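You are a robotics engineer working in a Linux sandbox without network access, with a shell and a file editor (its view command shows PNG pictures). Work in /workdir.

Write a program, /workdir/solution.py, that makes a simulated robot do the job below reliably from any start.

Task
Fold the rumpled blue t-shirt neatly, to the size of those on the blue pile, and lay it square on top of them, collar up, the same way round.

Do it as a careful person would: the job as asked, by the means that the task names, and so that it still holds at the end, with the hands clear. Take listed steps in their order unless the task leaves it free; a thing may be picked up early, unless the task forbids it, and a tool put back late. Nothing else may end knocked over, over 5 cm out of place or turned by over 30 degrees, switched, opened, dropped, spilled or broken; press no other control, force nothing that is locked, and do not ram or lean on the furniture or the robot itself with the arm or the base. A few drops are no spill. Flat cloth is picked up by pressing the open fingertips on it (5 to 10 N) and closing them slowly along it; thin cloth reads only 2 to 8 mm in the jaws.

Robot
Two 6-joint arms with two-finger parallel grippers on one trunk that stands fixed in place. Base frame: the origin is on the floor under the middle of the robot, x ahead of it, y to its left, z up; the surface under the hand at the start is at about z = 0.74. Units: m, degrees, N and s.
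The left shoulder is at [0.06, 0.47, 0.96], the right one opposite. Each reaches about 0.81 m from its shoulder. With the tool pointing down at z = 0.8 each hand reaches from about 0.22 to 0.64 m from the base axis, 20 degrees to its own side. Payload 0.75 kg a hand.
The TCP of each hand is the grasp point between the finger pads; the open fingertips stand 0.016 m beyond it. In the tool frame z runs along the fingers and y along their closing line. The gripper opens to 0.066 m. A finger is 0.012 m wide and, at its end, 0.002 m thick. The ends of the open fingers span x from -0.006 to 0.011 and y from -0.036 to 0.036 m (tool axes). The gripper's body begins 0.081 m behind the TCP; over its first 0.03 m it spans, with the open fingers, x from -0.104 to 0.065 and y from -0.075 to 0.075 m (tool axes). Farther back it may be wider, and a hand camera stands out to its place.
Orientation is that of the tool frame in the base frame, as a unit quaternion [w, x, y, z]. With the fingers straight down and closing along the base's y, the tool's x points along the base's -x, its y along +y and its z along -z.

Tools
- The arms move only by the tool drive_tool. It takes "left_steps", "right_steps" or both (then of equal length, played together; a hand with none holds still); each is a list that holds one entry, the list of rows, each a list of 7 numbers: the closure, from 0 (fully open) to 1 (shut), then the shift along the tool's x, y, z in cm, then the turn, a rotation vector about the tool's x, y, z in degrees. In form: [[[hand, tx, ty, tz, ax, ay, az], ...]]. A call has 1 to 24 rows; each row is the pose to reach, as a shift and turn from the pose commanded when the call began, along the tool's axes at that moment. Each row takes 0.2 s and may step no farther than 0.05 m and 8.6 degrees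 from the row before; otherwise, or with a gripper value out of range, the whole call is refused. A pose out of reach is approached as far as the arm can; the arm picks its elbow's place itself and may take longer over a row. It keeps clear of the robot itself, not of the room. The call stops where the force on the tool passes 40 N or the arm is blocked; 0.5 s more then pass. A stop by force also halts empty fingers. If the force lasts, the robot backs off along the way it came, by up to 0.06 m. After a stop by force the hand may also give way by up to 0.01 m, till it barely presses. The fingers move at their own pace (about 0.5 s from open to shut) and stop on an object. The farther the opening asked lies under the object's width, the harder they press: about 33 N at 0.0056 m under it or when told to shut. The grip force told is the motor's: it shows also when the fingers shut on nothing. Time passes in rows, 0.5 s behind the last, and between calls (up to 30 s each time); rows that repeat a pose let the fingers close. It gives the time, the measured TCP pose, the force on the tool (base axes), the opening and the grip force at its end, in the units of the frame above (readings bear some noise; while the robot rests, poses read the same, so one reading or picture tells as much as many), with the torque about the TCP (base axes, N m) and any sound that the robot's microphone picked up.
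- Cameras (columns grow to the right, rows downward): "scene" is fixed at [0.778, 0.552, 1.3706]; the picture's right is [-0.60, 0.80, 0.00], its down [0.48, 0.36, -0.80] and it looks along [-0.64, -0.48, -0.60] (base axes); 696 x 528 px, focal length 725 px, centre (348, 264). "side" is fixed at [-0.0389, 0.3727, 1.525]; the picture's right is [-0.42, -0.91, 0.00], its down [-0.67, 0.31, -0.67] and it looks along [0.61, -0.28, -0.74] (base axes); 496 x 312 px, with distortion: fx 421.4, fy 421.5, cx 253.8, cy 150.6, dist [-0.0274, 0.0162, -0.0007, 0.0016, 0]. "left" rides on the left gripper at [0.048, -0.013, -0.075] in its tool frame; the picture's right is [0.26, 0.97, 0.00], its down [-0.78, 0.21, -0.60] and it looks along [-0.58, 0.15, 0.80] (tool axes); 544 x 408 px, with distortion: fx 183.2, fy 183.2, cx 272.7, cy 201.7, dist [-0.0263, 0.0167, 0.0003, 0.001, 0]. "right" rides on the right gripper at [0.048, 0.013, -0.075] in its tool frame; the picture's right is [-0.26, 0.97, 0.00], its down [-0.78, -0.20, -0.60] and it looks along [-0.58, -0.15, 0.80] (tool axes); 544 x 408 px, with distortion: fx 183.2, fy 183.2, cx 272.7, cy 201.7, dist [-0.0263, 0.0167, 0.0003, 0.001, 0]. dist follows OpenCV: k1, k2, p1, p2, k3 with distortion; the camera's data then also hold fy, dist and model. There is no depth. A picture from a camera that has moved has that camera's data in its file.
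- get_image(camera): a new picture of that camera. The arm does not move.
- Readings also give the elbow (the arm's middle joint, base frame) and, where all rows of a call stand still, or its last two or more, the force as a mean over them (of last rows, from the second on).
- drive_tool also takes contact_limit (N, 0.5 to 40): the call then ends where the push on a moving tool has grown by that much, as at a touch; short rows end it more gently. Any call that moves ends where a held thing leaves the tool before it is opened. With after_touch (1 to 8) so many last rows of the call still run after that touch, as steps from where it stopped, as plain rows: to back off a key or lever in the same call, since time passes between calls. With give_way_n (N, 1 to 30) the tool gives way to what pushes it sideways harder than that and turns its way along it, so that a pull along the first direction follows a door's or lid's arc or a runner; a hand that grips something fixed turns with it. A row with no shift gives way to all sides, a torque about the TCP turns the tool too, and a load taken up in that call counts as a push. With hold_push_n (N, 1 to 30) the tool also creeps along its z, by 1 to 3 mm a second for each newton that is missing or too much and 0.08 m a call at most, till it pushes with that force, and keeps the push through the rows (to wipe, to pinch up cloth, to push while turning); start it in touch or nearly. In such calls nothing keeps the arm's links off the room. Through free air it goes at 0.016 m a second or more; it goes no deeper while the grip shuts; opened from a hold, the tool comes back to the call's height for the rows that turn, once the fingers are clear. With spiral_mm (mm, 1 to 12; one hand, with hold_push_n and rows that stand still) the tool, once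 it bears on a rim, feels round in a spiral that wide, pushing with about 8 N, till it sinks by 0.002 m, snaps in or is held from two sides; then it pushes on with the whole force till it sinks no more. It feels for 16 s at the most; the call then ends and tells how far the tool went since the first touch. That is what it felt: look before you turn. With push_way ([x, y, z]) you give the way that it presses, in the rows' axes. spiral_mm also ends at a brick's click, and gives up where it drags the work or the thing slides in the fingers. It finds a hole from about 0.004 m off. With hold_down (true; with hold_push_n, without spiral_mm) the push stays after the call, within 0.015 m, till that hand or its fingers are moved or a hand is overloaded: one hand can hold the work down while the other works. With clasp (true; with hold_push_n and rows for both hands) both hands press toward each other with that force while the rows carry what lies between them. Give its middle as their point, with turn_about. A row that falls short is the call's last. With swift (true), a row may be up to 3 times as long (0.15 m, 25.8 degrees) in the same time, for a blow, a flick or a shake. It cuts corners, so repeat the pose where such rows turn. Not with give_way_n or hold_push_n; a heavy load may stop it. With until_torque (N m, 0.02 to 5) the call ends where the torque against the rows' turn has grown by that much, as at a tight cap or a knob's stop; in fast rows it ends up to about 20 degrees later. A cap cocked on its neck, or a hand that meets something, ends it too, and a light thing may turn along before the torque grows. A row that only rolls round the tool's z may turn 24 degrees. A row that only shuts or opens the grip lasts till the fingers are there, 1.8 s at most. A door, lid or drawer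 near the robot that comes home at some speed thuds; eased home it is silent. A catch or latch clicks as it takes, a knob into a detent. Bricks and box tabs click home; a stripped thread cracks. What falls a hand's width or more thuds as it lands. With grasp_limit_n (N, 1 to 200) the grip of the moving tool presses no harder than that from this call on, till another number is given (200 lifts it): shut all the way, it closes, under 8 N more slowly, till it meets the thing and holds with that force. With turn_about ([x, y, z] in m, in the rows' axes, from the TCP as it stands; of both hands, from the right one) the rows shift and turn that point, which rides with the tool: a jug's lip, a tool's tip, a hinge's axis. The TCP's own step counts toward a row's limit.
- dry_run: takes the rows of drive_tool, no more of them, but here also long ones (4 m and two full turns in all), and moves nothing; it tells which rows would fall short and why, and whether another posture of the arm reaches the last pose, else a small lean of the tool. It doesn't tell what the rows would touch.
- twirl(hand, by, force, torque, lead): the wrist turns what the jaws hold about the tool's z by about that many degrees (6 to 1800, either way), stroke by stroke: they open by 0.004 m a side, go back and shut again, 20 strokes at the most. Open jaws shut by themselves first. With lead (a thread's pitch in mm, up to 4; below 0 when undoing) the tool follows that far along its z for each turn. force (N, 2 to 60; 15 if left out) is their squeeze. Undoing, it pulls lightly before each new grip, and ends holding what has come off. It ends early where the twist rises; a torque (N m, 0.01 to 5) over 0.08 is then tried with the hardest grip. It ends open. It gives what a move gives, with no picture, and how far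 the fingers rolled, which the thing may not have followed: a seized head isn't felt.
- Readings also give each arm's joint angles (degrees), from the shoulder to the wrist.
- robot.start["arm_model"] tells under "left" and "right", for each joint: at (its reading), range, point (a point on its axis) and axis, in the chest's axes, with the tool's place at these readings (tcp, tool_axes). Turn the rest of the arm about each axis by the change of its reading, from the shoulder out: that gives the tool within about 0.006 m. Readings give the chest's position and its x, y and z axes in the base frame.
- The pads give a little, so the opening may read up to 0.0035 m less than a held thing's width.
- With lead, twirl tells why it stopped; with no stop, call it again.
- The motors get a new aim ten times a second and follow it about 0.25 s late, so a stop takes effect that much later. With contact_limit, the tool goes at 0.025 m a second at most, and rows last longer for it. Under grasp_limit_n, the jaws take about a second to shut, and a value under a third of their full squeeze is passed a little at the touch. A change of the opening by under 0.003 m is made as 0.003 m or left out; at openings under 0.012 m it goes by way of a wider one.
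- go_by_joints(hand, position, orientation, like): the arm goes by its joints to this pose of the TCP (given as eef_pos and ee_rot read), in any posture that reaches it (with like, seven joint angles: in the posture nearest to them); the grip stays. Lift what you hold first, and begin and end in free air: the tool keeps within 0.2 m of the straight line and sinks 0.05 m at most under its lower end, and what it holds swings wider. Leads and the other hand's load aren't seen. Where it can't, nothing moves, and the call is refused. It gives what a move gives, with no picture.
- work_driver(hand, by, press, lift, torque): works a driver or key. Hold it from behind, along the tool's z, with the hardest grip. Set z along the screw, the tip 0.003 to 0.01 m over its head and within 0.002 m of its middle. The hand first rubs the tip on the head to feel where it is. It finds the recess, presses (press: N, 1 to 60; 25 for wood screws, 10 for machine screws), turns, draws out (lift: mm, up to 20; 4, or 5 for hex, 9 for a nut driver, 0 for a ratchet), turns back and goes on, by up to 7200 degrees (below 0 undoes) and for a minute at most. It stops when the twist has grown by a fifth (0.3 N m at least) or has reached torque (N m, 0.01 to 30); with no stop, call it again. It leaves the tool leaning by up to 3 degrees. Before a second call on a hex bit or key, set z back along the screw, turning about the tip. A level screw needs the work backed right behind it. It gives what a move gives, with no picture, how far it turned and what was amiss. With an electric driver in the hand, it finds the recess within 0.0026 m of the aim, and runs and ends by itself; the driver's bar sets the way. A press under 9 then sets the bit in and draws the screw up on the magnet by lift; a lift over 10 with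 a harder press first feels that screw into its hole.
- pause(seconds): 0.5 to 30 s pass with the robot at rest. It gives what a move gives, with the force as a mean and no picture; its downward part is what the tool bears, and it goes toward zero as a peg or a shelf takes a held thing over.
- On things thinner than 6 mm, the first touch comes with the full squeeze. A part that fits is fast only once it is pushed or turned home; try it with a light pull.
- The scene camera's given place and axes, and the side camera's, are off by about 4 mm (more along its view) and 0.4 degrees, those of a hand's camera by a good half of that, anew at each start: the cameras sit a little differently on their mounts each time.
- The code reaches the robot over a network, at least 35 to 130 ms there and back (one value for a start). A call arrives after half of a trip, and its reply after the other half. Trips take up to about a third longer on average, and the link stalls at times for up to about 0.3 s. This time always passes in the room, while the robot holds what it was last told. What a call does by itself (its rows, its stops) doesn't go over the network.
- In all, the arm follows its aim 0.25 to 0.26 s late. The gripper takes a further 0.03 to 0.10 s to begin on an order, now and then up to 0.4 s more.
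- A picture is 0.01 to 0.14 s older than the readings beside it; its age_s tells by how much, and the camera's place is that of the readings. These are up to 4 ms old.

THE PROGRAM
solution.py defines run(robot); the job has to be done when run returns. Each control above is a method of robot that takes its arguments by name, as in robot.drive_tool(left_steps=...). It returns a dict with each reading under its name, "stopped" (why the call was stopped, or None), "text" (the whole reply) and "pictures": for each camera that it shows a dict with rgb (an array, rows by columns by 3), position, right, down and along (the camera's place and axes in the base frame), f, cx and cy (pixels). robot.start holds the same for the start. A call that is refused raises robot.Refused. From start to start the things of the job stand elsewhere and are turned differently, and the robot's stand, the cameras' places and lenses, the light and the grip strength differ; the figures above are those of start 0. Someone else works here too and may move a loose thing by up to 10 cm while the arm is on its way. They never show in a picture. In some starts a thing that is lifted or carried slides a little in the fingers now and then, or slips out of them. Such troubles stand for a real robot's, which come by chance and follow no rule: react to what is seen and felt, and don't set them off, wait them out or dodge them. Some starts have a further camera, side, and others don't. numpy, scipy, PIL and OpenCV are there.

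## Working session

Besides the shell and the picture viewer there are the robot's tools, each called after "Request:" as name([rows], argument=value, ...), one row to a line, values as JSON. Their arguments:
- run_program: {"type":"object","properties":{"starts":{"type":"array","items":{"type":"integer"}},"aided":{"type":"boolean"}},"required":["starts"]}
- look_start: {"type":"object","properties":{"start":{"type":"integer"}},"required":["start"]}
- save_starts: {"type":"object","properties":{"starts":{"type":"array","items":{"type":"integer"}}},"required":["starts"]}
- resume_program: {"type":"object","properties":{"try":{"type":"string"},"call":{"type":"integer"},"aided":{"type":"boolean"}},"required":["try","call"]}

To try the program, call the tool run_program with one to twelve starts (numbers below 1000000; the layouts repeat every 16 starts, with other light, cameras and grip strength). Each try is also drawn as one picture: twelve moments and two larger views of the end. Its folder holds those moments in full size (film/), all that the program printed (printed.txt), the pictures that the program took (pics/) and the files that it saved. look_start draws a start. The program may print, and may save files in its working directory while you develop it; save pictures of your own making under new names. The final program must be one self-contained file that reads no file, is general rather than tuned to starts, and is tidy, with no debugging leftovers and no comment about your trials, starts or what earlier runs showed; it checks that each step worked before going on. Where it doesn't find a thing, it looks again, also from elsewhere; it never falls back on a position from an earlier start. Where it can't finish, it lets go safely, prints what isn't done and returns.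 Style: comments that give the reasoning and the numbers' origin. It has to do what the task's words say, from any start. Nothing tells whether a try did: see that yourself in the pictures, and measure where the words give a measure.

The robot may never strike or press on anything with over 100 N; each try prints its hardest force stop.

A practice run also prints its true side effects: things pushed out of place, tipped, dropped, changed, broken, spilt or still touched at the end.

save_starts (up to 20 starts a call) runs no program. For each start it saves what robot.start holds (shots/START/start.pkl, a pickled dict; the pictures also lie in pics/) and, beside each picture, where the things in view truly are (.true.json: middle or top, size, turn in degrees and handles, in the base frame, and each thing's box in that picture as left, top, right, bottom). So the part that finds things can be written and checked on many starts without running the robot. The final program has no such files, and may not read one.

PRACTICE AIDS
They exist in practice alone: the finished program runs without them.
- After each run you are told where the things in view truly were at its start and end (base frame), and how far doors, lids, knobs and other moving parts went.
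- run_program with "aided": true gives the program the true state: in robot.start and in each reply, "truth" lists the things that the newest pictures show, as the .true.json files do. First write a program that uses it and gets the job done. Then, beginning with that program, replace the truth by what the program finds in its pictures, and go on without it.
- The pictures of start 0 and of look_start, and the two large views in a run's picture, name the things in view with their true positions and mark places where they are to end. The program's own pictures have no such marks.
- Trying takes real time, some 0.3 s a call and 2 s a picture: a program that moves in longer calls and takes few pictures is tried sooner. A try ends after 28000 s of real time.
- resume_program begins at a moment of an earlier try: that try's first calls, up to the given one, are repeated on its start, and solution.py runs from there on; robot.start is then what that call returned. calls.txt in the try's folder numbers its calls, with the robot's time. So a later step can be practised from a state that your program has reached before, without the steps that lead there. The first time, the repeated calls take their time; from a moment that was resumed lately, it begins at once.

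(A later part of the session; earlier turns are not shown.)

```bash
cd /workdir; cat dev/lib3.py; echo ------; cat dev/ev.py; echo -----; cat dev/geo.py; echo ----; cat dev/mos.py; echo ----; cat dev/laid.py; echo; echo ----; cat dev/seq.py
```

```text
import numpy as np, cv2, time, json, pickle
from scipy.spatial.transform import Rotation as Rot
_F=None
def say(*a):
    open('dbg.txt','a').write(' '.join(map(str,a))+'\n')
SH={'left':np.array([0.06,0.47,0.96]),'right':np.array([0.06,-0.47,0.96])}
DOWN=np.array([[-1,0,0],[0,1,0],[0,0,-1.]])
ZT=0.74
def q2R(q): return Rot.from_quat([q[1],q[2],q[3],q[0]]).as_matrix()
def R2q(R):
    q=Rot.from_matrix(R).as_quat(); return [float(q[3]),float(q[0]),float(q[1]),float(q[2])]
def rv(v): return Rot.from_rotvec(np.radians(v)).as_matrix()
def logR(R): return np.degrees(Rot.from_matrix(R).as_rotvec())
def ori(yaw=0,lean=0,toward=None):
    t=np.radians(yaw if toward is None else toward)
    return rv(lean*np.array([np.sin(t),-np.cos(t),0]))@rv([0,0,yaw])@DOWN
def azim(h,p): return float(np.degrees(np.arctan2(p[1]-SH[h][1],p[0]-SH[h][0])))
def slack(h,tip,R):
    """>0 reachable; in degrees-ish"""
    d=np.array(tip)-0.216*R[:,2]-SH[h]; r=np.hypot(d[0],d[1]); D=np.linalg.norm(d)
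    if D>0.6: return (0.6-D)*500
    a=np.arccos((0.306**2+D*D-0.09)/(2*0.306*D)); up=np.arctan2(r,d[2])-a
    e=0.306*np.array([np.sin(up)*d[0]/r,np.sin(up)*d[1]/r,np.cos(up)]); f=(d-e)/0.3
    pitch=np.degrees(np.arccos(np.clip(f@R[:,2],-1,1)))
    return min((0.6-D)*500,81.3-np.degrees(up),126-pitch)
def auto(h,tip,yaw,flat=False,lo=0,need=6):
    best=None; az=azim(h,tip)
    tw=az if not flat else (yaw if np.cos(np.radians(az-yaw))>0 else yaw+180)
    for l in np.arange(lo,48 if flat else 110,1.):
        R=ori(yaw,l,tw); s=slack(h,tip,R)
        if s>=need: return R
        if best is None or s>best[0]: best=(s,R)
    if best[0]<0: say('   !! reach',h,np.round(tip,3),round(best[0],1))
    return best[1]
def fit(h,tip,R,need=5):
    t=np.radians(azim(h,tip)); ax=np.array([np.sin(t),-np.cos(t),0])
    c=[rv(l*ax)@R for l in range(0,110)]; sl=[min(need,slack(h,tip,x)) for x in c]
    return c[int(np.argmax(sl))]
class Bot:
    def __init__(s,robot):
        s.r=robot; s.last=robot.start; s.log=[]; s.grip={h:(0. if s.last[h+'_gripper_width']>0.06 else 1. if s.last[h+'_grasp_force']>10 else 1-s.last[h+'_gripper_width']/0.066) for h in SH}
        s.cmd={h:s.pose(h) for h in SH}; s.t0=time.time(); s.n=0; s.yaw={h:0. for h in SH}; s.truth=None; s.see(s.last)
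    def see(s,rep):
        for t in rep.get('truth',[]):
            if t['name']=='blue t-shirt': s.truth=t
    def pose(s,h):
        R=q2R(s.last[h+'_ee_rot']); return np.array(s.last[h+'_eef_pos'],float)+0.016*R[:,2],R
    def note(s,name,rep,v=True):
        s.n+=1
        if 'left_eef_pos' in rep: s.last=rep
        s.log.append((s.n,name,{k:v for k,v in rep.items() if k!='pictures'},{h:(s.cmd[h][0].copy(),s.cmd[h][1].copy()) for h in SH}))
        pickle.dump(s.log,open('log.pkl','wb'))
        if v:
            o=f"[{s.n} {name} t={rep.get('t')} real={time.time()-s.t0:.0f}] {(rep.get('stopped') or '')[:70]}"
            for h in SH:
                p,R=s.pose(h)
                o+=f"\n    {h[0]} {p.round(3)} off {((p-s.cmd[h][0])*1000).round(0)} F{np.round(s.last[h+'_contact_force'])} w{s.last[h+'_gripper_width']} "+' '.join(v[:80] for k,v in rep.items() if k.startswith(h+' hand'))
            say(o)
        return rep
    def joints(s,h,p,R,**k):
        rep=s.r.go_by_joints(hand=h,position=[float(x) for x in np.array(p)-0.016*R[:,2]],orientation=R2q(R),**k); s.cmd[h]=(np.array(p,float),R)
        return s.note('joints',rep)
    def rows(s,paths,name='rows',again=True,**k):
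        n=max(len(v) for v in paths.values())
        for i in range(0,n,24):
            a={}
            for h,v in paths.items():
                p0,R0=s.cmd[h]; seg=v[i:i+24]
                w=min(seg,key=lambda r:slack(h,r[0],r[1]))
                if slack(h,w[0],w[1])<1.5: say('   !! slack',name,h,np.round(w[0],3),round(slack(h,w[0],w[1]),1))
                a[h+'_steps']=[[[float(np.clip(g,0,1)),*map(float,R0.T@(np.array(p)-0.016*R[:,2]-p0+0.016*R0[:,2])*100),*map(float,logR(R0.T@R))] for p,R,g in seg]]
                s.cmd[h]=(np.array(seg[-1][0],float),seg[-1][1]); s.grip[h]=seg[-1][2]
            rep=s.note(name,s.r.drive_tool(**a,**k))
            if rep['stopped'] or any(k.startswith(h+' hand') for k in rep for h in SH):
                for h in paths: s.cmd[h]=s.pose(h)
                if rep['stopped']: break
                if again and 'hold_push_n' not in k:
                    say('   again'); last={h:v[min(i+23,len(v)-1)] for h,v in paths.items()}
                    s.rows(s.plan(last),name+'*',again=False)
                if any(np.linalg.norm(s.cmd[h][0]-v[min(i+23,len(v)-1)][0])>1e-6 for h,v in paths.items()): break
        return rep
    def plan(s,tg,step=0.04,turn=8,n=1,cur=None):
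        """tg: hand -> list of (tip,R or yaw,grip); None keeps"""
        tg={h:(v if isinstance(v,list) else [v]) for h,v in tg.items()}
        cur=cur or {h:(*s.cmd[h],s.grip[h]) for h in tg}; paths={h:[] for h in tg}
        for i in range(len(next(iter(tg.values())))):
            nx={}
            for h in tg:
                w=tg[h][i]; p=cur[h][0] if w[0] is None else np.array(w[0],float)
                R=(cur[h][1] if w[0] is None else fit(h,p,cur[h][1])) if len(w)<2 or w[1] is None else auto(h,p,w[1]) if np.isscalar(w[1]) else w[1]
                nx[h]=(p,R,w[2] if len(w)>2 else cur[h][2])
            st=step[i] if isinstance(step,list) else step; nn=n[i] if isinstance(n,list) else n
            m=max([nn]+[int(np.ceil(max(np.linalg.norm(nx[h][0]-cur[h][0])/st,np.linalg.norm(logR(cur[h][1].T@nx[h][1]))/turn))) for h in tg])
            for h in tg:
                d=logR(cur[h][1].T@nx[h][1])
                for j in range(1,m+1):
                    u=j/m; paths[h].append((cur[h][0]+(nx[h][0]-cur[h][0])*u,cur[h][1]@rv(d*u),cur[h][2]+(nx[h][2]-cur[h][2])*u))
            cur=nx
        return paths
    def move(s,step=0.045,turn=8,name='move',n=1,kw={},**tg):
        return s.rows(s.plan(tg,step,turn,n),name,**kw)
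    def pic(s,*cams):
        out=[]
        for c in cams:
            try: rep=s.r.get_image(camera=c)
            except s.r.Refused: continue
            s.note('pic '+c,rep,False); out.append(rep['pictures'][c]); s.see(rep)
        t=s.truth
        if t: say('   pic',s.n,cams,t['own_corners'],t['neck'],t['lies_open'],t['top_z'],{k:v for k,v in t.items() if k not in('name','centre','corners','top_z','own_corners','lies_open','neck','box')})
        return out
    def pinch(s,z=ZT,force=6,hover=0.05,slow=2,**tg):
        """tg: hand=(xy,yaw or R,gap)"""
        R={h:auto(h,[*v[0][:2],z-0.015],v[1],True,need=3) if np.isscalar(v[1]) else v[1] for h,v in tg.items()}
        P={h:np.array([*v[0][:2],z]) for h,v in tg.items()}; G={h:1-v[2]/0.066 for h,v in tg.items()}
        say('   pinch',{h:(P[h].round(3).tolist(),round(np.degrees(np.arccos(min(1,-R[h][2,2]))))) for h in tg})
        s.move(name='over',step=[0.045,0.025],**{h:[(P[h]+[0,0,hover+0.04],R[h],G[h]),(P[h]+[0,0,hover-0.01],R[h],G[h])] for h in tg})
        e={h:np.clip(s.pose(h)[0]-s.cmd[h][0],-0.03,0.03) for h in tg}
        s.move(name='down',step=0.02,**{h:[(P[h]-e[h]+[0,0,0.006],R[h],G[h])] for h in tg})
        s.pic(*tg)
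        way=np.mean([R[h].T@[0,0,-1] for h in tg],0); way/=np.linalg.norm(way)
        s.move(name='shut',n=[5+int(force>8)*4,slow],kw=dict(hold_push_n=force,push_way=[float(x) for x in way]),**{h:[(None,None,G[h]),(None,None,1)] for h in tg})
        for h in tg:
            s.cmd[h]=(np.array([*s.cmd[h][0][:2],s.pose(h)[0][2]-0.014]),R[h])
        if s.last['stopped']:
            s.move(name='shut2',**{h:(None,None,1) for h in tg})
    def look(s,fixed=False,k=(0,1),hands=('left','right')):
        out=[]
        for n,i in enumerate(k):
            w={h:[(q[0],ori(q[1],q[2],q[3]),1)] for h,q in zip(('left','right'),LOOKS[i])}
            if n==0:
                for h in w:
                    p=np.array([*s.cmd[h][0][:2],max(s.cmd[h][0][2],0.88)])
                    w[h].insert(0,(p,None,s.grip[h]))
            s.move(name='look',**w)
            if n==0:
                for h in SH: s.cmd[h]=(s.pose(h)[0]+[0,0,0.008],s.cmd[h][1])
            out+=[View(p,s.last[h+'_eef_pos']) for h,p in zip(hands,s.pic(*hands))]
        if fixed: s.pic('side','scene')
        return out
LOOKS=[(([0.36,0.33,1.13],-15,0,0),([0.36,-0.14,1.10],15,5,50)),(([0.45,0.30,1.20],-15,20,0),([0.45,-0.14,1.18],15,24,25))]
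def frame0(t):
    a,b=np.array([0.5,0.479]),np.array([0.412,-0.069]); A,B=np.array(t['own_corners'][1][:2]),np.array(t['own_corners'][2][:2])
    ang=np.arctan2(*(B-A)[::-1])-np.arctan2(*(b-a)[::-1]); M=np.array([[np.cos(ang),-np.sin(ang)],[np.sin(ang),np.cos(ang)]])
    return (lambda p:A+M@(np.array(p)-a)),np.degrees(ang)
LAY={(0.421,0.17):0,(0.511,0.127):1,(0.435,0.129):2,(0.518,0.148):3,(0.484,0.123):4,(0.469,0.175):5,(0.425,0.115):6,(0.508,0.148):7,(0.431,0.142):8,(0.49,0.09):9,(0.526,0.106):10,(0.498,0.093):11,(0.527,0.095):12,(0.513,0.12):13,(0.515,0.119):14,(0.491,0.186):15}
def layout(t): return LAY[min(LAY,key=lambda k:np.hypot(k[0]-t['centre'][0],k[1]-t['centre'][1]))]
------
import sys,glob,pickle,os,json,time
exec(open('/workdir/dev/see.py').read())
sys.path.insert(0,'/workdir/dev')
from geo import load
np.set_printoptions(precision=3,suppress=True,linewidth=200)
def looks(d):
    """groups of hand views taken at look poses"""
    lg=pickle.load(open(d+'/log.pkl','rb')); fs={c:sorted(glob.glob(f'{d}/pics/*_{c}.png'))[1:] for c in('left','right','side','scene')}
    out=[]; prev=None; cur=None
    for e in lg:
        if e[1].startswith('pic'):
            c=e[1][4:]; f=fs[c].pop(0)
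            if cur is not None: cur.append((c,f,dict(prev,**e[2])))
        elif e[1].startswith('look'):
            if cur is None: cur=[]; out.append(cur)
        else: cur=None
        if 'left_eef_pos' in e[2]: prev=e[2]
    return out
def views_of(g,fixed=False): return [View(load(f),r[c+'_eef_pos'] if c in('left','right') else None) for c,f,r in g if fixed or c in('left','right')]
def show(m): return np.clip(m,0,255).astype(np.uint8)[::-1,::-1].copy()
def px(p): return (int(round((GRID_Y[-1]-p[1])/CELL)),int(round((GRID_X[-1]-p[0])/CELL)))
def sheet(ims,cols,f='/workdir/dev/v.png'):
    ims=list(ims)
    while len(ims)%cols: ims.append(np.zeros_like(ims[0]))
    cv2.imwrite(f,np.vstack([np.hstack(ims[i:i+cols]) for i in range(0,len(ims),cols)])[:,:,::-1])
if __name__=='__main__':
  ims=[]
  for s in (0,2,3,4,5,6,7,8,9,11,14,15):
    L=looks(f'/workdir/runs/005_start{s}'); table={}
    for k,g in enumerate(L):
        t0=time.time(); V=views_of(g); calibrate(V,table)
        if k==0: print(s,{k:round(float(v),3) for k,v in sorted(table.items())},round(time.time()-t0,1))
        print('    ',[np.round(v.error,1).tolist() for v in V],[[(str(a)+'+-'[b<0],n,float(r)) for (a,b),(n,r) in v.edges.items()] for v in V] if k==0 else '')
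        if k==min(1,len(L)-1):
            im=show(mosaic(V,0.745,'rgb'))
            for t in g[0][2]['truth']:
                for q in t.get('own_corners',[])+([t['neck']] if 'neck' in t else []): cv2.circle(im,px(q),2,(255,0,0),-1)
            ims.append(im[30:420,40:680])
  sheet(ims,3)
-----
import numpy as np, cv2, json, pickle
def cam_of(p):
    R=np.array([p['right'],p['down'],p['along']],float).T
    K=np.array([[p['f'],0,p['cx']],[0,p.get('fy',p['f']),p['cy']],[0,0,1.]])
    return np.array(p['position'],float),R,K,np.array(p.get('dist',[0]*5),float)
def proj(p,P):
    c,R,K,D=cam_of(p); q=(np.asarray(P,float)-c)@R
    z=np.maximum(q[...,2],1e-6); x=q[...,0]/z; y=q[...,1]/z; r2=x*x+y*y
    bad=(q[...,2]<0.01)|(r2>4.5)
    k=1+D[0]*r2+D[1]*r2*r2+D[4]*r2**3
    xd=x*k+2*D[2]*x*y+D[3]*(r2+2*x*x); yd=y*k+D[2]*(r2+2*y*y)+2*D[3]*x*y
    uv=np.stack([xd*K[0,0]+K[0,2],yd*K[1,1]+K[1,2]],-1); uv[bad]=-100
    return uv
def top(p,z=0.74,res=0.002,xr=(0.1,1.15),yr=(-0.7,0.9),grid=True):
    xs=np.arange(xr[1],xr[0],-res); ys=np.arange(yr[1],yr[0],-res)
    X,Y=np.meshgrid(xs,ys,indexing='ij'); uv=proj(p,np.stack([X,Y,np.full_like(X,z)],-1)).astype(np.float32)
    im=cv2.remap(p['rgb'],uv[...,0],uv[...,1],cv2.INTER_CUBIC)
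    if grid:
        for x in np.arange(np.ceil(xr[0]*10)/10,xr[1],0.1):
            r=int(round((xr[1]-x)/res)); 
            if r<im.shape[0]: im[r,::4]=(255,0,0); cv2.putText(im,'%.1f'%x,(0,r),0,0.4,(255,0,0))
        for y in np.arange(np.ceil(yr[0]*10)/10,yr[1],0.1):
            c=int(round((yr[1]-y)/res)); 
            if c<im.shape[1]: im[::4,c]=(255,0,0); cv2.putText(im,'%.1f'%y,(c,12),0,0.4,(255,0,0))
    return im
def load(png):
    p=json.load(open(png[:-4]+'.json')); p['rgb']=cv2.imread(png)[:,:,::-1].copy(); return p
----
exec(open('/workdir/dev/ev.py').read().split("if __name__")[0])
# mos.py run lookindex[,..] cols scale x0 x1 y0 y1 z
run=sys.argv[1]; ks=[int(k) for k in sys.argv[2].split(',')]; cols=int(sys.argv[3]); sc=float(sys.argv[4]); x0,x1,y0,y1,z=map(float,sys.argv[5:10]); ims=[]
ds=sorted([d for r in run.split(',') for d in glob.glob(f'/workdir/runs/{r}*')],key=lambda d:(d.split('/')[-1][:3],int(''.join(c for c in d.split('start')[-1].split('_')[0] if c.isdigit()))))
if os.environ.get('S'): ds=[d for d in ds if d.split('start')[-1] in os.environ['S'].split(',')]
GRID_X=np.arange(x0,x1,CELL/sc); GRID_Y=np.arange(y0,y1,CELL/sc); CELL=CELL/sc
for d in ds:
    L=looks(d); table={}; calibrate(views_of(L[0]),table)
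    for k in ks:
        if k>=len(L): continue
        V=views_of(L[k]); calibrate(V,table); im=show(mosaic(V,z,'rgb')*1.1)
        for t in (L[k][1][2].get('truth',[]) if len(L[k])>1 else []):
            for q in t.get('own_corners',[])+([t['neck']] if 'neck' in t else []): cv2.circle(im,px(q),2,(255,0,0),-1)
        cv2.putText(im,d.split('/')[-1].replace('_start',' s')+f' L{k}',(3,16),0,0.5,(255,0,0),1); ims.append(im)
sheet(ims,cols,os.environ.get('O','/workdir/dev/v.png'))
----
exec(open('/workdir/dev/ev.py').read().split("if __name__")[0]); exec(open('/workdir/dev/shape.py').read())
import re
# laid.py run cols : the look after the lay, in the pile's frame
run=sys.argv[1]; cols=int(sys.argv[2]); ims=[]
ds=sorted(glob.glob(f'/workdir/runs/{run}*'),key=lambda d:int(''.join(c for c in d.split('start')[-1].split('_')[0] if c.isdigit())))
if os.environ.get('S'): ds=[d for d in ds if d.split('start')[-1] in os.environ['S'].split(',')]
for d in ds:
    t=open(d+'/dbg.txt').read(); m=re.search(r'laid on \[ *(\S+) +(\S+) *\] (\S+)\n\[(\d+)',t)
    if not m: continue
    cx,cy,a=map(float,m.groups()[:3]); n=int(m.group(4))
    lg=pickle.load(open(d+'/log.pkl','rb')); L=looks(d); table={}; calibrate(views_of(L[0]),table)
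    tt=[e[2]['t'] for e in lg if e[0]==n][0]
    g=[g for g in L if g and g[0][2]['t']>=tt][0]
    V=[v for v,(c,f,r) in zip(views_of(g),[x for x in g if x[0] in('left','right')]) if c=='right']; calibrate(V,table)
    s=0.001; U,W=np.meshgrid(np.arange(0.26,-0.26,-s),np.arange(0.22,-0.22,-s),indexing='ij'); e=unit(a); l=unit(a+90)
    pts=np.stack([cx+U*e[0]+W*l[0],cy+U*e[1]+W*l[1],np.full_like(U,float(os.environ.get('Z',0.79)))],-1)
    tot=0;wt=1e-9
    for v in V:
        way=pts-v.pose()[0]; w=((v.sample(~v.hidden,pts)>0.99)*(way[...,2]**2/np.sum(way**2,-1))**8)[...,None]; tot=tot+w*v.sample(v.rgb,pts); wt=wt+w
    im=np.clip(tot/wt*1.1,0,255).astype(np.uint8).copy()
    cv2.rectangle(im,(220-137,260-177),(220+137,260+177),(255,0,0),1)
    cv2.putText(im,d.split('/')[-1].replace('_start',' s'),(3,16),0,0.5,(255,0,0),1); ims.append(im)
sheet(ims,cols,os.environ.get('O','/workdir/dev/v.png'))

----
import sys,glob,cv2,numpy as np,os
# seq.py run starts width cams from to  (call-number range)
run=sys.argv[1]; w=int(sys.argv[3]); cams=sys.argv[4].split(','); lo,hi=int(sys.argv[5]),int(sys.argv[6]); rows=[]
for s in sys.argv[2].split(','):
    d=glob.glob(f'/workdir/runs/{run}*start{s}')[0]; ims=[]
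    for f in sorted(glob.glob(d+'/pics/*.png')):
        n,c=os.path.basename(f)[:-4].split('_')[:2]
        if c in cams and lo<=int(n)<=hi:
            h=w*3//4; a=cv2.imread(f); k=min(w/a.shape[1],h/a.shape[0]); a=cv2.resize(a,None,fx=k,fy=k,interpolation=cv2.INTER_AREA if k<1 else cv2.INTER_CUBIC)
            im=np.zeros((h,w,3),np.uint8); im[:a.shape[0],:a.shape[1]]=a[:h,:w]; cv2.putText(im,f's{s} {n} {c}',(3,16),0,0.5,(0,0,255),1); ims.append(im)
    rows.append(ims)
cols=int(os.environ.get('C',max(map(len,rows))))
out=[]
for r in rows:
    while len(r)%cols or not r: r.append(np.zeros((w*3//4,w,3),np.uint8))
    out+=[np.hstack(r[i:i+cols]) for i in range(0,len(r),cols)]
cv2.imwrite(os.environ.get('O','/workdir/dev/v.png'),np.vstack(out))
```

```bash
cd /workdir; ls -d runs/013*; python dev/mos.py 013 0,1,2,3 4 0.9 0.2 0.85 -0.2 0.62 0.746 2>&1 | tail -3; O=/workdir/dev/v2.png python dev/laid.py 013 5
```

```text
runs/013_start100
runs/013_start106
runs/013_start108
runs/013_start109
runs/013_start112
runs/013_start97
```

View /workdir/dev/v.png

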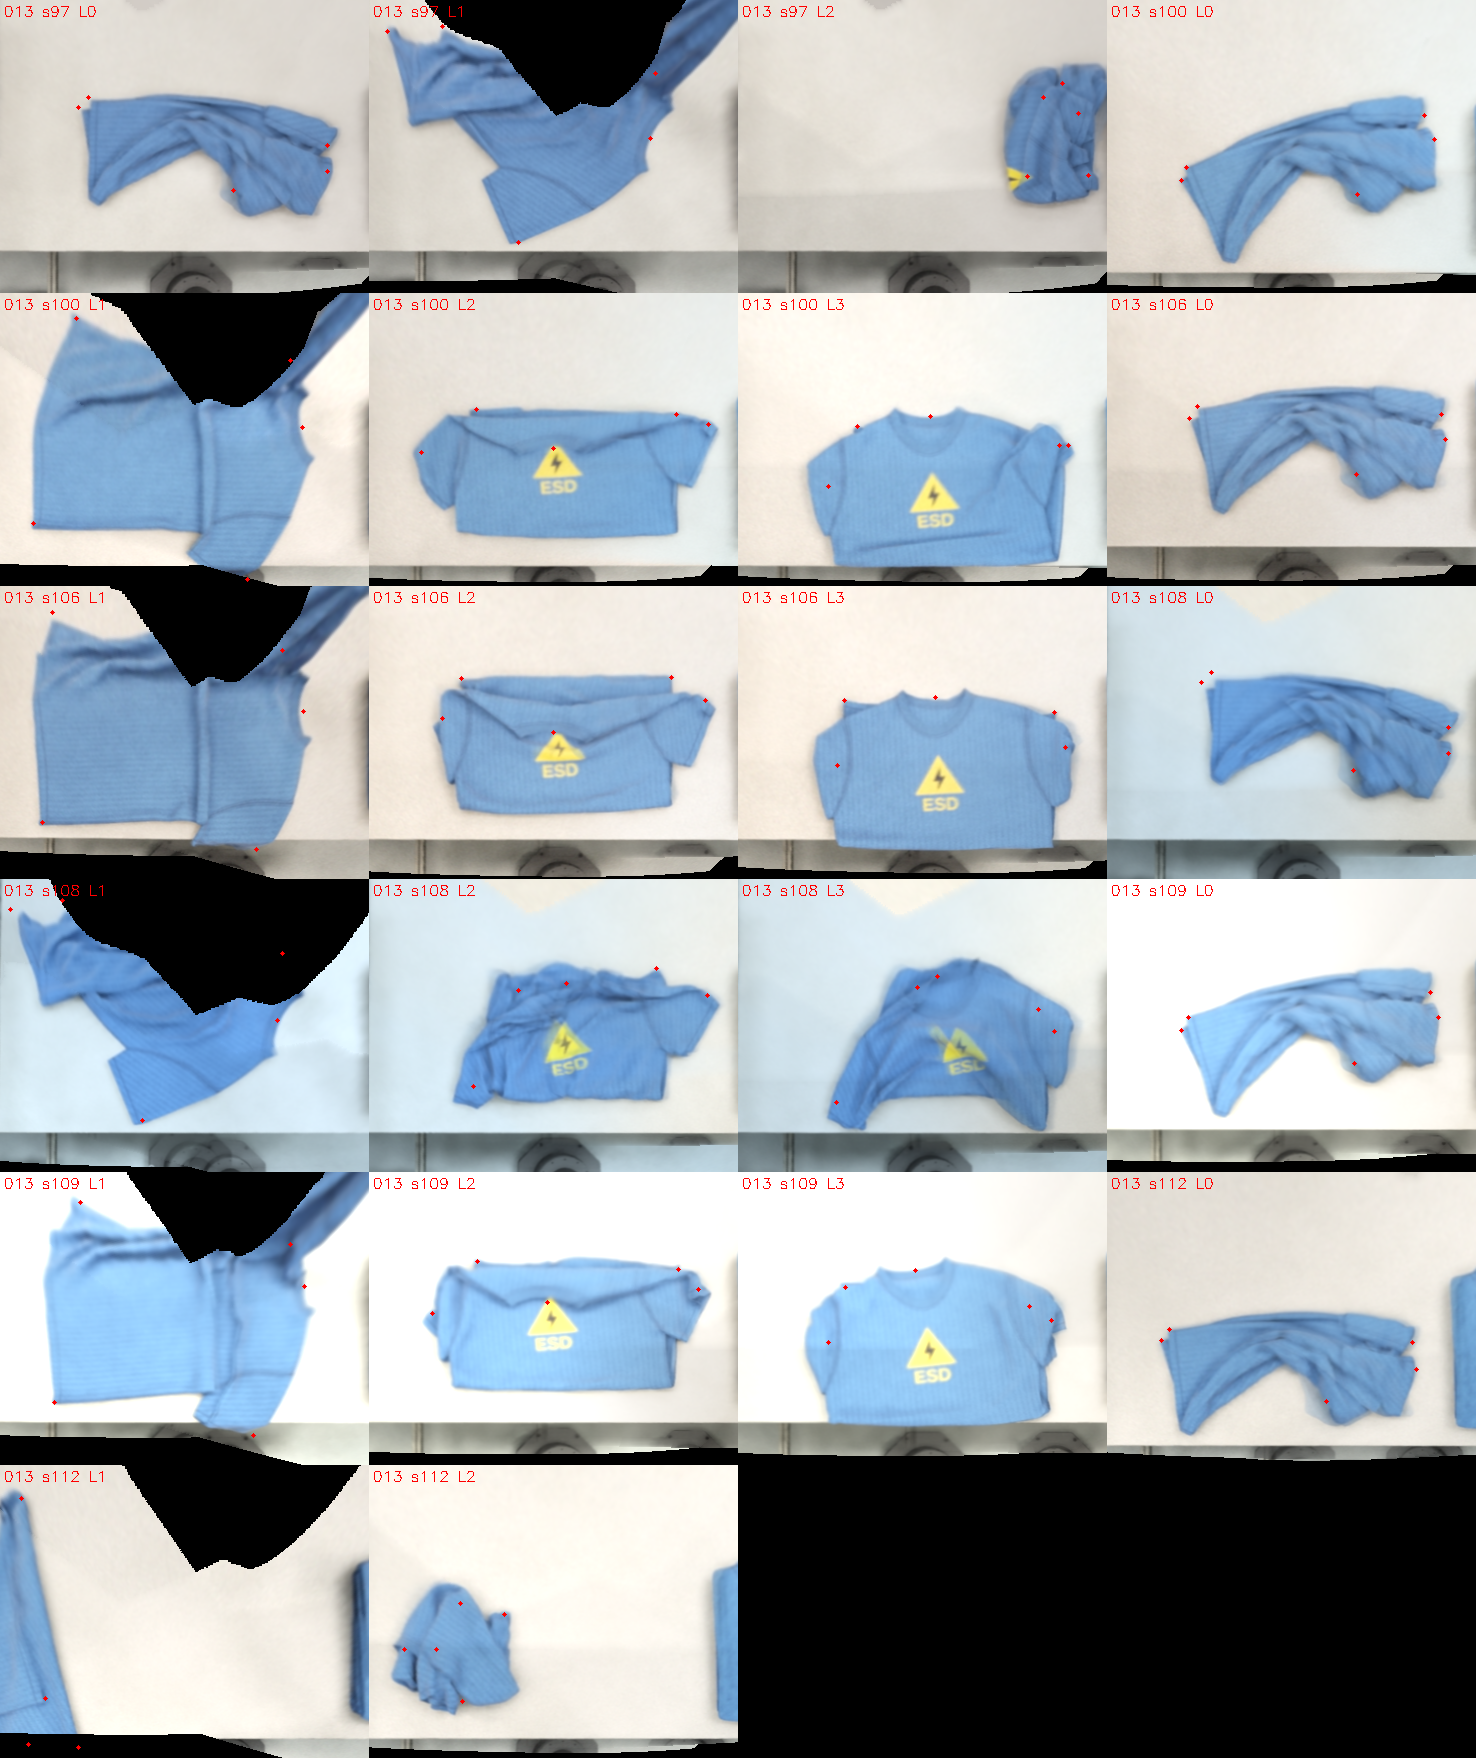

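View /workdir/dev/v2.png

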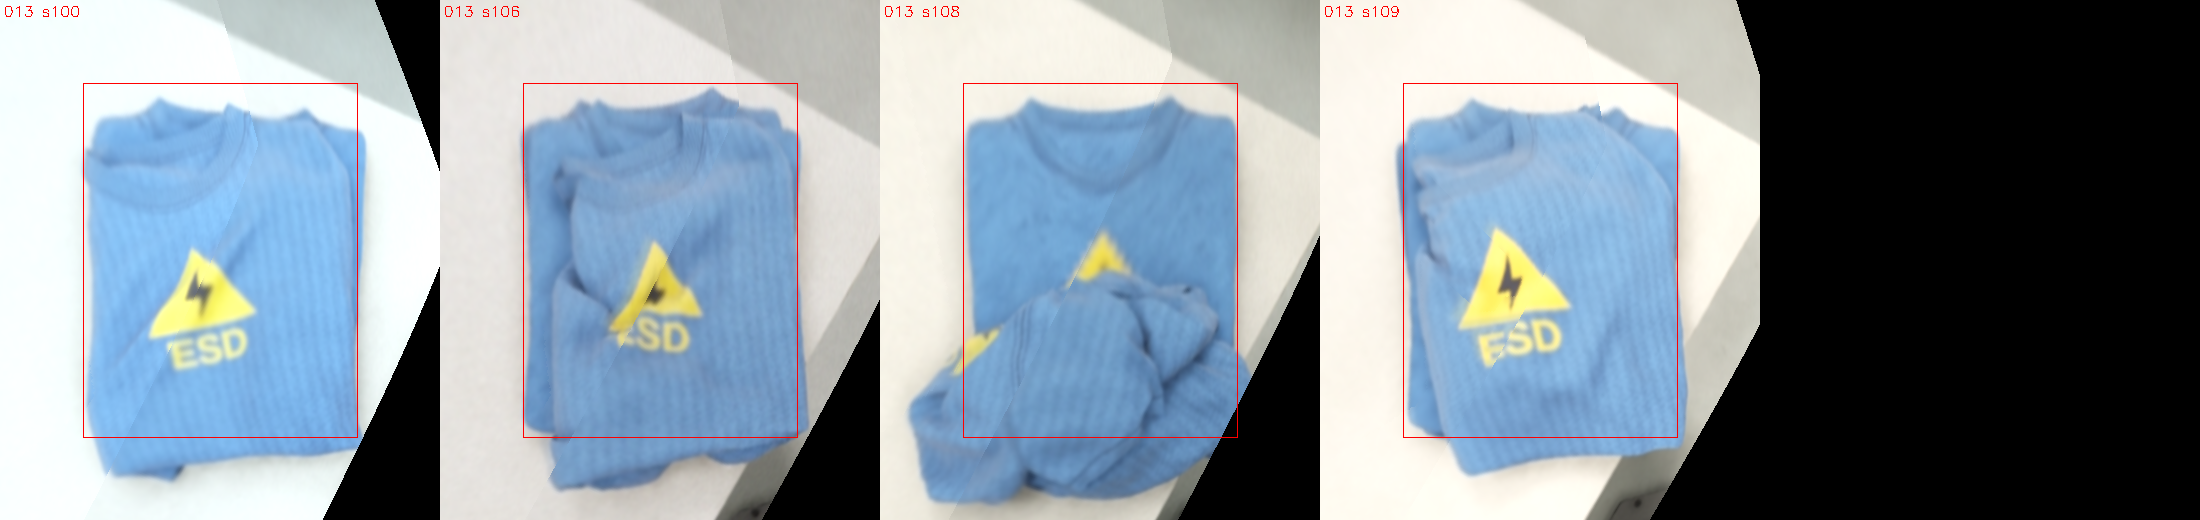

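```bash
cd /workdir; grep -E "^(pack|pile at|pushed|half|span|laid|shoulder|table|layout|neck|   match)" runs/013_start109/dbg.txt | cut -c1-200; grep -E "^\[" runs/013_start109/dbg.txt | awk '{printf "%s %s %s %s | ", $1,$2,$3,$4}' | cut -c1-4500; echo; head -20 runs/013_start109/calls.txt | cut -c1-200; ls runs/013_start109; for s in 100 106; do grep -E "^(pack|pile at|half|span|layout)" runs/013_start$s/dbg.txt | cut -c1-170; done
```

```text
layout 13 {'along': 0.25, 'uL': 0.24, 'uR': 0.275, 'upper': 0.27, 'delta': 0.008, 'gap': 0.045, 'taut': 0.007, 'inside': 0.04, 'force': 6, 'slow': 4, 'lead': 0.045, 'path': 1, 'end': -0.132, 'psi': -6
table {(0, -1): np.float64(0.2926192179346869), (0, 1): np.float64(0.9955108933030843), (1, -1): np.float64(-0.5537975161030709), (1, 1): np.float64(0.6492849933079579)} pile [ 0.51264997 -0.3417214 ]
neck 0.602619217934687 xm 0.6824949798994366 zr 1.128549668399051
shoulder [ 0.3895158  -0.01835917] 5.079607860014571 u 0.24
half: fold 0.3526192179346869 hem 0.6476192179346868 upper 0.27 yc 0.185
pack 0.0 [ 0.368 -0.062] [0.368 0.436] width 0.498 length 0.29
pack 0.6 [ 0.29  -0.074] [0.285 0.422] width 0.496 length 0.367
pile at [ 0.51264997 -0.3417214 ] 1.1 goal [ 0.48104769 -0.31      ] -68
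pushed (array([0.1  , 0.143]), array([ 0., -1.]), np.float64(0.060000000000000005)) expect (array([ 0.50162658, -0.40027379]), np.float64(-22.40215659096221))
   match 3.0
pile at [ 0.50162658 -0.39313094] -20.0 goal [ 0.48104769 -0.31      ] -68
pushed (array([-0.183,  0.09 ]), array([1., 0.]), np.float64(0.02)) expect (array([ 0.51994689, -0.40112234]), np.float64(-27.08909563557116))
   match 3.0
pile at [ 0.50766117 -0.39597948] -22.4 goal [ 0.48104769 -0.31      ] -68
pushed (array([-0.13 , -0.143]), array([0., 1.]), np.float64(0.03)) expect (array([ 0.52261953, -0.37007701]), np.float64(-37.63698737508103))
   match 3.1
pile at [ 0.52061953 -0.36493415] -40.6 goal [ 0.48104769 -0.31      ] -68
pushed (array([ 0.183, -0.09 ]), array([-1.,  0.]), np.float64(0.06999999999999999)) expect (array([ 0.47871292, -0.30953834]), np.float64(-65.21984545978377))
   match 2.9
pile at [ 0.46242721 -0.29925263] -60.0 goal [ 0.48104769 -0.31      ] -68
pack 0.3 [ 0.289 -0.074] [0.286 0.422] width 0.496 length 0.368
span 0.24856921131320261
laid on [ 0.46242721 -0.29925263] -60.00555974549806
   match 3.7
pile at [ 0.45328435 -0.28496691] -57.6 goal [ 0.51264997 -0.3417214 ] 1.0781164148771447
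pushed (array([ 0.07125, -0.143  ]), array([0., 1.]), np.float64(0.09999999999999999)) expect (array([ 0.52170161, -0.21338986]), np.float64(-29.765592693920976))
   match 3.7
pile at [ 0.52684447 -0.21138986] -32.1 goal [ 0.51264997 -0.3417214 ] 1.0781164148771447
pushed (array([-0.13 ,  0.143]), array([ 0., -1.]), np.float64(0.06999999999999999)) expect (array([ 0.50981186, -0.27812937]), np.float64(3.489011841125844))
   match 4.5
pile at [ 0.51181186 -0.28012937] -3.2 goal [ 0.51264997 -0.3417214 ] 1.0781164148771447
pushed (array([-0.015,  0.143]), array([ 0., -1.]), np.float64(0.060000000000000005)) expect (array([ 0.51035367, -0.3401022 ]), np.float64(0.368195649144603))
   match 4.5
pile at [ 0.51235367 -0.32581649] -1.6 goal [ 0.51264997 -0.3417214 ] 1.0781164148771447
[1 look t=1.6 real=2] | [4 look t=3.1 real=8] | [7 over t=6.5 real=17] | [8 down t=7.7 real=38] | [11 shut t=14.8 real=277] | [12 move t=19.4 real=421] | [13 move t=24.1 real=551] | [14 move t=25.9 real=598] | [15 release t=28.0 real=656] | [16 look t=31.3 real=730] | [18 look t=33.2 real=764] | [21 over t=35.9 real=794] | [22 down t=37.1 real=804] | [24 shut t=44.2 real=903] | [25 move t=49.7 real=1082] | [26 move t=50.4 real=1106] | [27 move t=53.1 real=1186] | [29 move t=57.3 real=1288] | [31 move t=60.9 real=1343] | [32 release t=63.4 real=1410] | [33 move t=65.8 real=1424] | [34 look t=67.8 real=1427] | [37 look t=69.1 real=1432] | [40 over t=72.6 real=1442] | [41 down t=73.8 real=1453] | [44 shut t=81.0 real=1661] | [45 move t=85.4 real=1800] | [50 move t=92.4 real=2000] | [51 move t=93.1 real=2025] | [52 release t=95.3 real=2074] | [53 look t=98.6 real=2085] | [56 look t=99.9 real=2091] | [59 push over t=104.8 | [60 push t=108.6 real=2113] | [61 push off t=110.6 | [62 look t=113.2 real=2124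] | [64 look t=114.4 real=2127] | [66 push over t=118.7 | [67 push t=121.6 real=2143] | [68 push off t=123.5 | [69 look t=125.6 real=2151] | [71 look t=127.0 real=2155] | [73 push over t=131.9 | [74 push t=134.3 real=2172] | [75 push off t=136.0 | [76 look t=138.6 real=2181] | [78 look t=139.8 real=2184] | [80 push over t=145.2 | [81 push t=148.8 real=2222] | [82 push off t=150.6 | [83 look t=153.7 real=2236] | [85 look t=155.0 real=2241] | [87 look t=157.1 real=2247] | [90 look t=158.5 real=2252] | [93 over t=161.8 real=2261] | [94 down t=162.8 real=2279] | [96 shut t=171.0 real=2469] | [98 over t=174.2 real=2530] | [99 down t=175.2 real=2554] | [101 shut t=177.4 real=2609] | [102 move t=180.2 real=2672] | [107 move t=183.6 real=2752] | [108 move t=187.1 real=2829] | [113 move t=192.7 real=2942] | [118 move t=196.9 real=3069] | [122 release t=199.5 real=3108] | [123 move t=203.3 real=3114] | [124 look t=205.6 real=3120] | [126 look t=206.9 real=3126] | [130 push over t=212.1 | [131 push t=215.7 real=3198] | [132 push off t=217.5 | [133 look t=220.0 real=3213] | [135 look t=221.3 real=3218] | [137 push over t=225.8 | [138 push t=229.5 real=3290] | [139 push off t=231.3 | [140 look t=234.3 real=3307] | [142 look t=235.5 real=3311] | [144 push over t=240.1 | [145 push t=242.7 real=3340] | [146 push off t=244.7 | [147 look t=247.6 real=3357] | [149 look t=248.8 real=3360] | [151 look t=250.8 real=3364] | [154 look t=252.1 real=3368] | 

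1 1.6 s drive_tool
2 1.6 s get_image
3 1.7 s get_image
4 3.1 s drive_tool
5 3.1 s get_image
6 3.2 s get_image
7 6.5 s drive_tool
8 7.7 s drive_tool
9 7.8 s get_image
10 7.8 s get_image
11 14.8 s drive_tool
12 19.4 s drive_tool
13 24.1 s drive_tool
14 25.9 s drive_tool
15 28.0 s drive_tool
16 31.3 s drive_tool
17 31.3 s get_image
18 33.2 s drive_tool
19 33.2 s get_image
20 33.3 s get_image
calls.txt
dbg.txt
film
film.png
log.pkl
pics
printed.txt
solution.py
layout 4 {'along': 0.25, 'uL': 0.24, 'uR': 0.285, 'upper': 0.27, 'delta': 0.02, 'gap': 0.045, 'taut': 0.002, 'inside': 0.04, 'force': 6, 'slow': 8, 'lead': 0.045, 'path':
half: fold 0.30261722702476623 hem 0.5976172270247662 upper 0.27 yc 0.185
pack -0.7 [ 0.306 -0.066] [0.312 0.427] width 0.492 length 0.284
pack 0.6 [ 0.246 -0.099] [0.24  0.408] width 0.506 length 0.348
pile at [ 0.46017879 -0.33728052] 0.6 goal [ 0.46104689 -0.31      ] -68
pile at [ 0.44943962 -0.39266564] -16.2 goal [ 0.46104689 -0.31      ] -68
pile at [ 0.50101563 -0.31928926] -54.2 goal [ 0.46104689 -0.31      ] -68
pile at [ 0.49071585 -0.32533634] -55.3 goal [ 0.46104689 -0.31      ] -68
pile at [ 0.47773675 -0.33274784] -59.9 goal [ 0.46104689 -0.31      ] -68
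pile at [ 0.45519058 -0.29164388] -65.1 goal [ 0.46104689 -0.31      ] -68
pack 0.7 [ 0.246 -0.099] [0.24  0.409] width 0.508 length 0.349
span 0.2683084199332316
pile at [ 0.44604772 -0.28050102] -66.5 goal [ 0.46017879 -0.33728052] 0.6116223546193215
pile at [ 0.51113146 -0.24897237] -54.6 goal [ 0.46017879 -0.33728052] 0.6116223546193215
pile at [ 0.47093275 -0.33631198] -11.1 goal [ 0.46017879 -0.33728052] 0.6116223546193215
pile at [ 0.43483243 -0.33168942] -4.0 goal [ 0.46017879 -0.33728052] 0.6116223546193215
layout 10 {'along': 0.25, 'uL': 0.24, 'uR': 0.275, 'upper': 0.27, 'delta': 0.02, 'gap': 0.045, 'taut': 0.007, 'inside': 0.04, 'force': 6, 'slow': 4, 'lead': 0.03, 'path':
half: fold 0.34553732646118246 hem 0.6405373264611823 upper 0.27 yc 0.185
pack 1.4 [ 0.353 -0.053] [0.342 0.423] width 0.476 length 0.302
pack 0.0 [ 0.276 -0.084] [0.276 0.406] width 0.49 length 0.34
pile at [ 0.50322707 -0.34374366] 0.7 goal [ 0.47821493 -0.31      ] -68
pile at [ 0.48766584 -0.4164529 ] -22.4 goal [ 0.47821493 -0.31      ] -68
pile at [ 0.51303718 -0.3707373 ] -43.1 goal [ 0.47821493 -0.31      ] -68
pile at [ 0.46448173 -0.30639735] -59.7 goal [ 0.47821493 -0.31      ] -68
pack 0.0 [ 0.276 -0.084] [0.276 0.406] width 0.49 length 0.34
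span 0.2759999999999997
pile at [ 0.45933888 -0.3052545 ] -58.3 goal [ 0.50322707 -0.34374366] 0.7271766164498281
pile at [ 0.51749977 -0.23070981] -17.3 goal [ 0.50322707 -0.34374366] 0.7271766164498281
pile at [ 0.51168593 -0.32690333] 3.5 goal [ 0.50322707 -0.34374366] 0.7271766164498281
```

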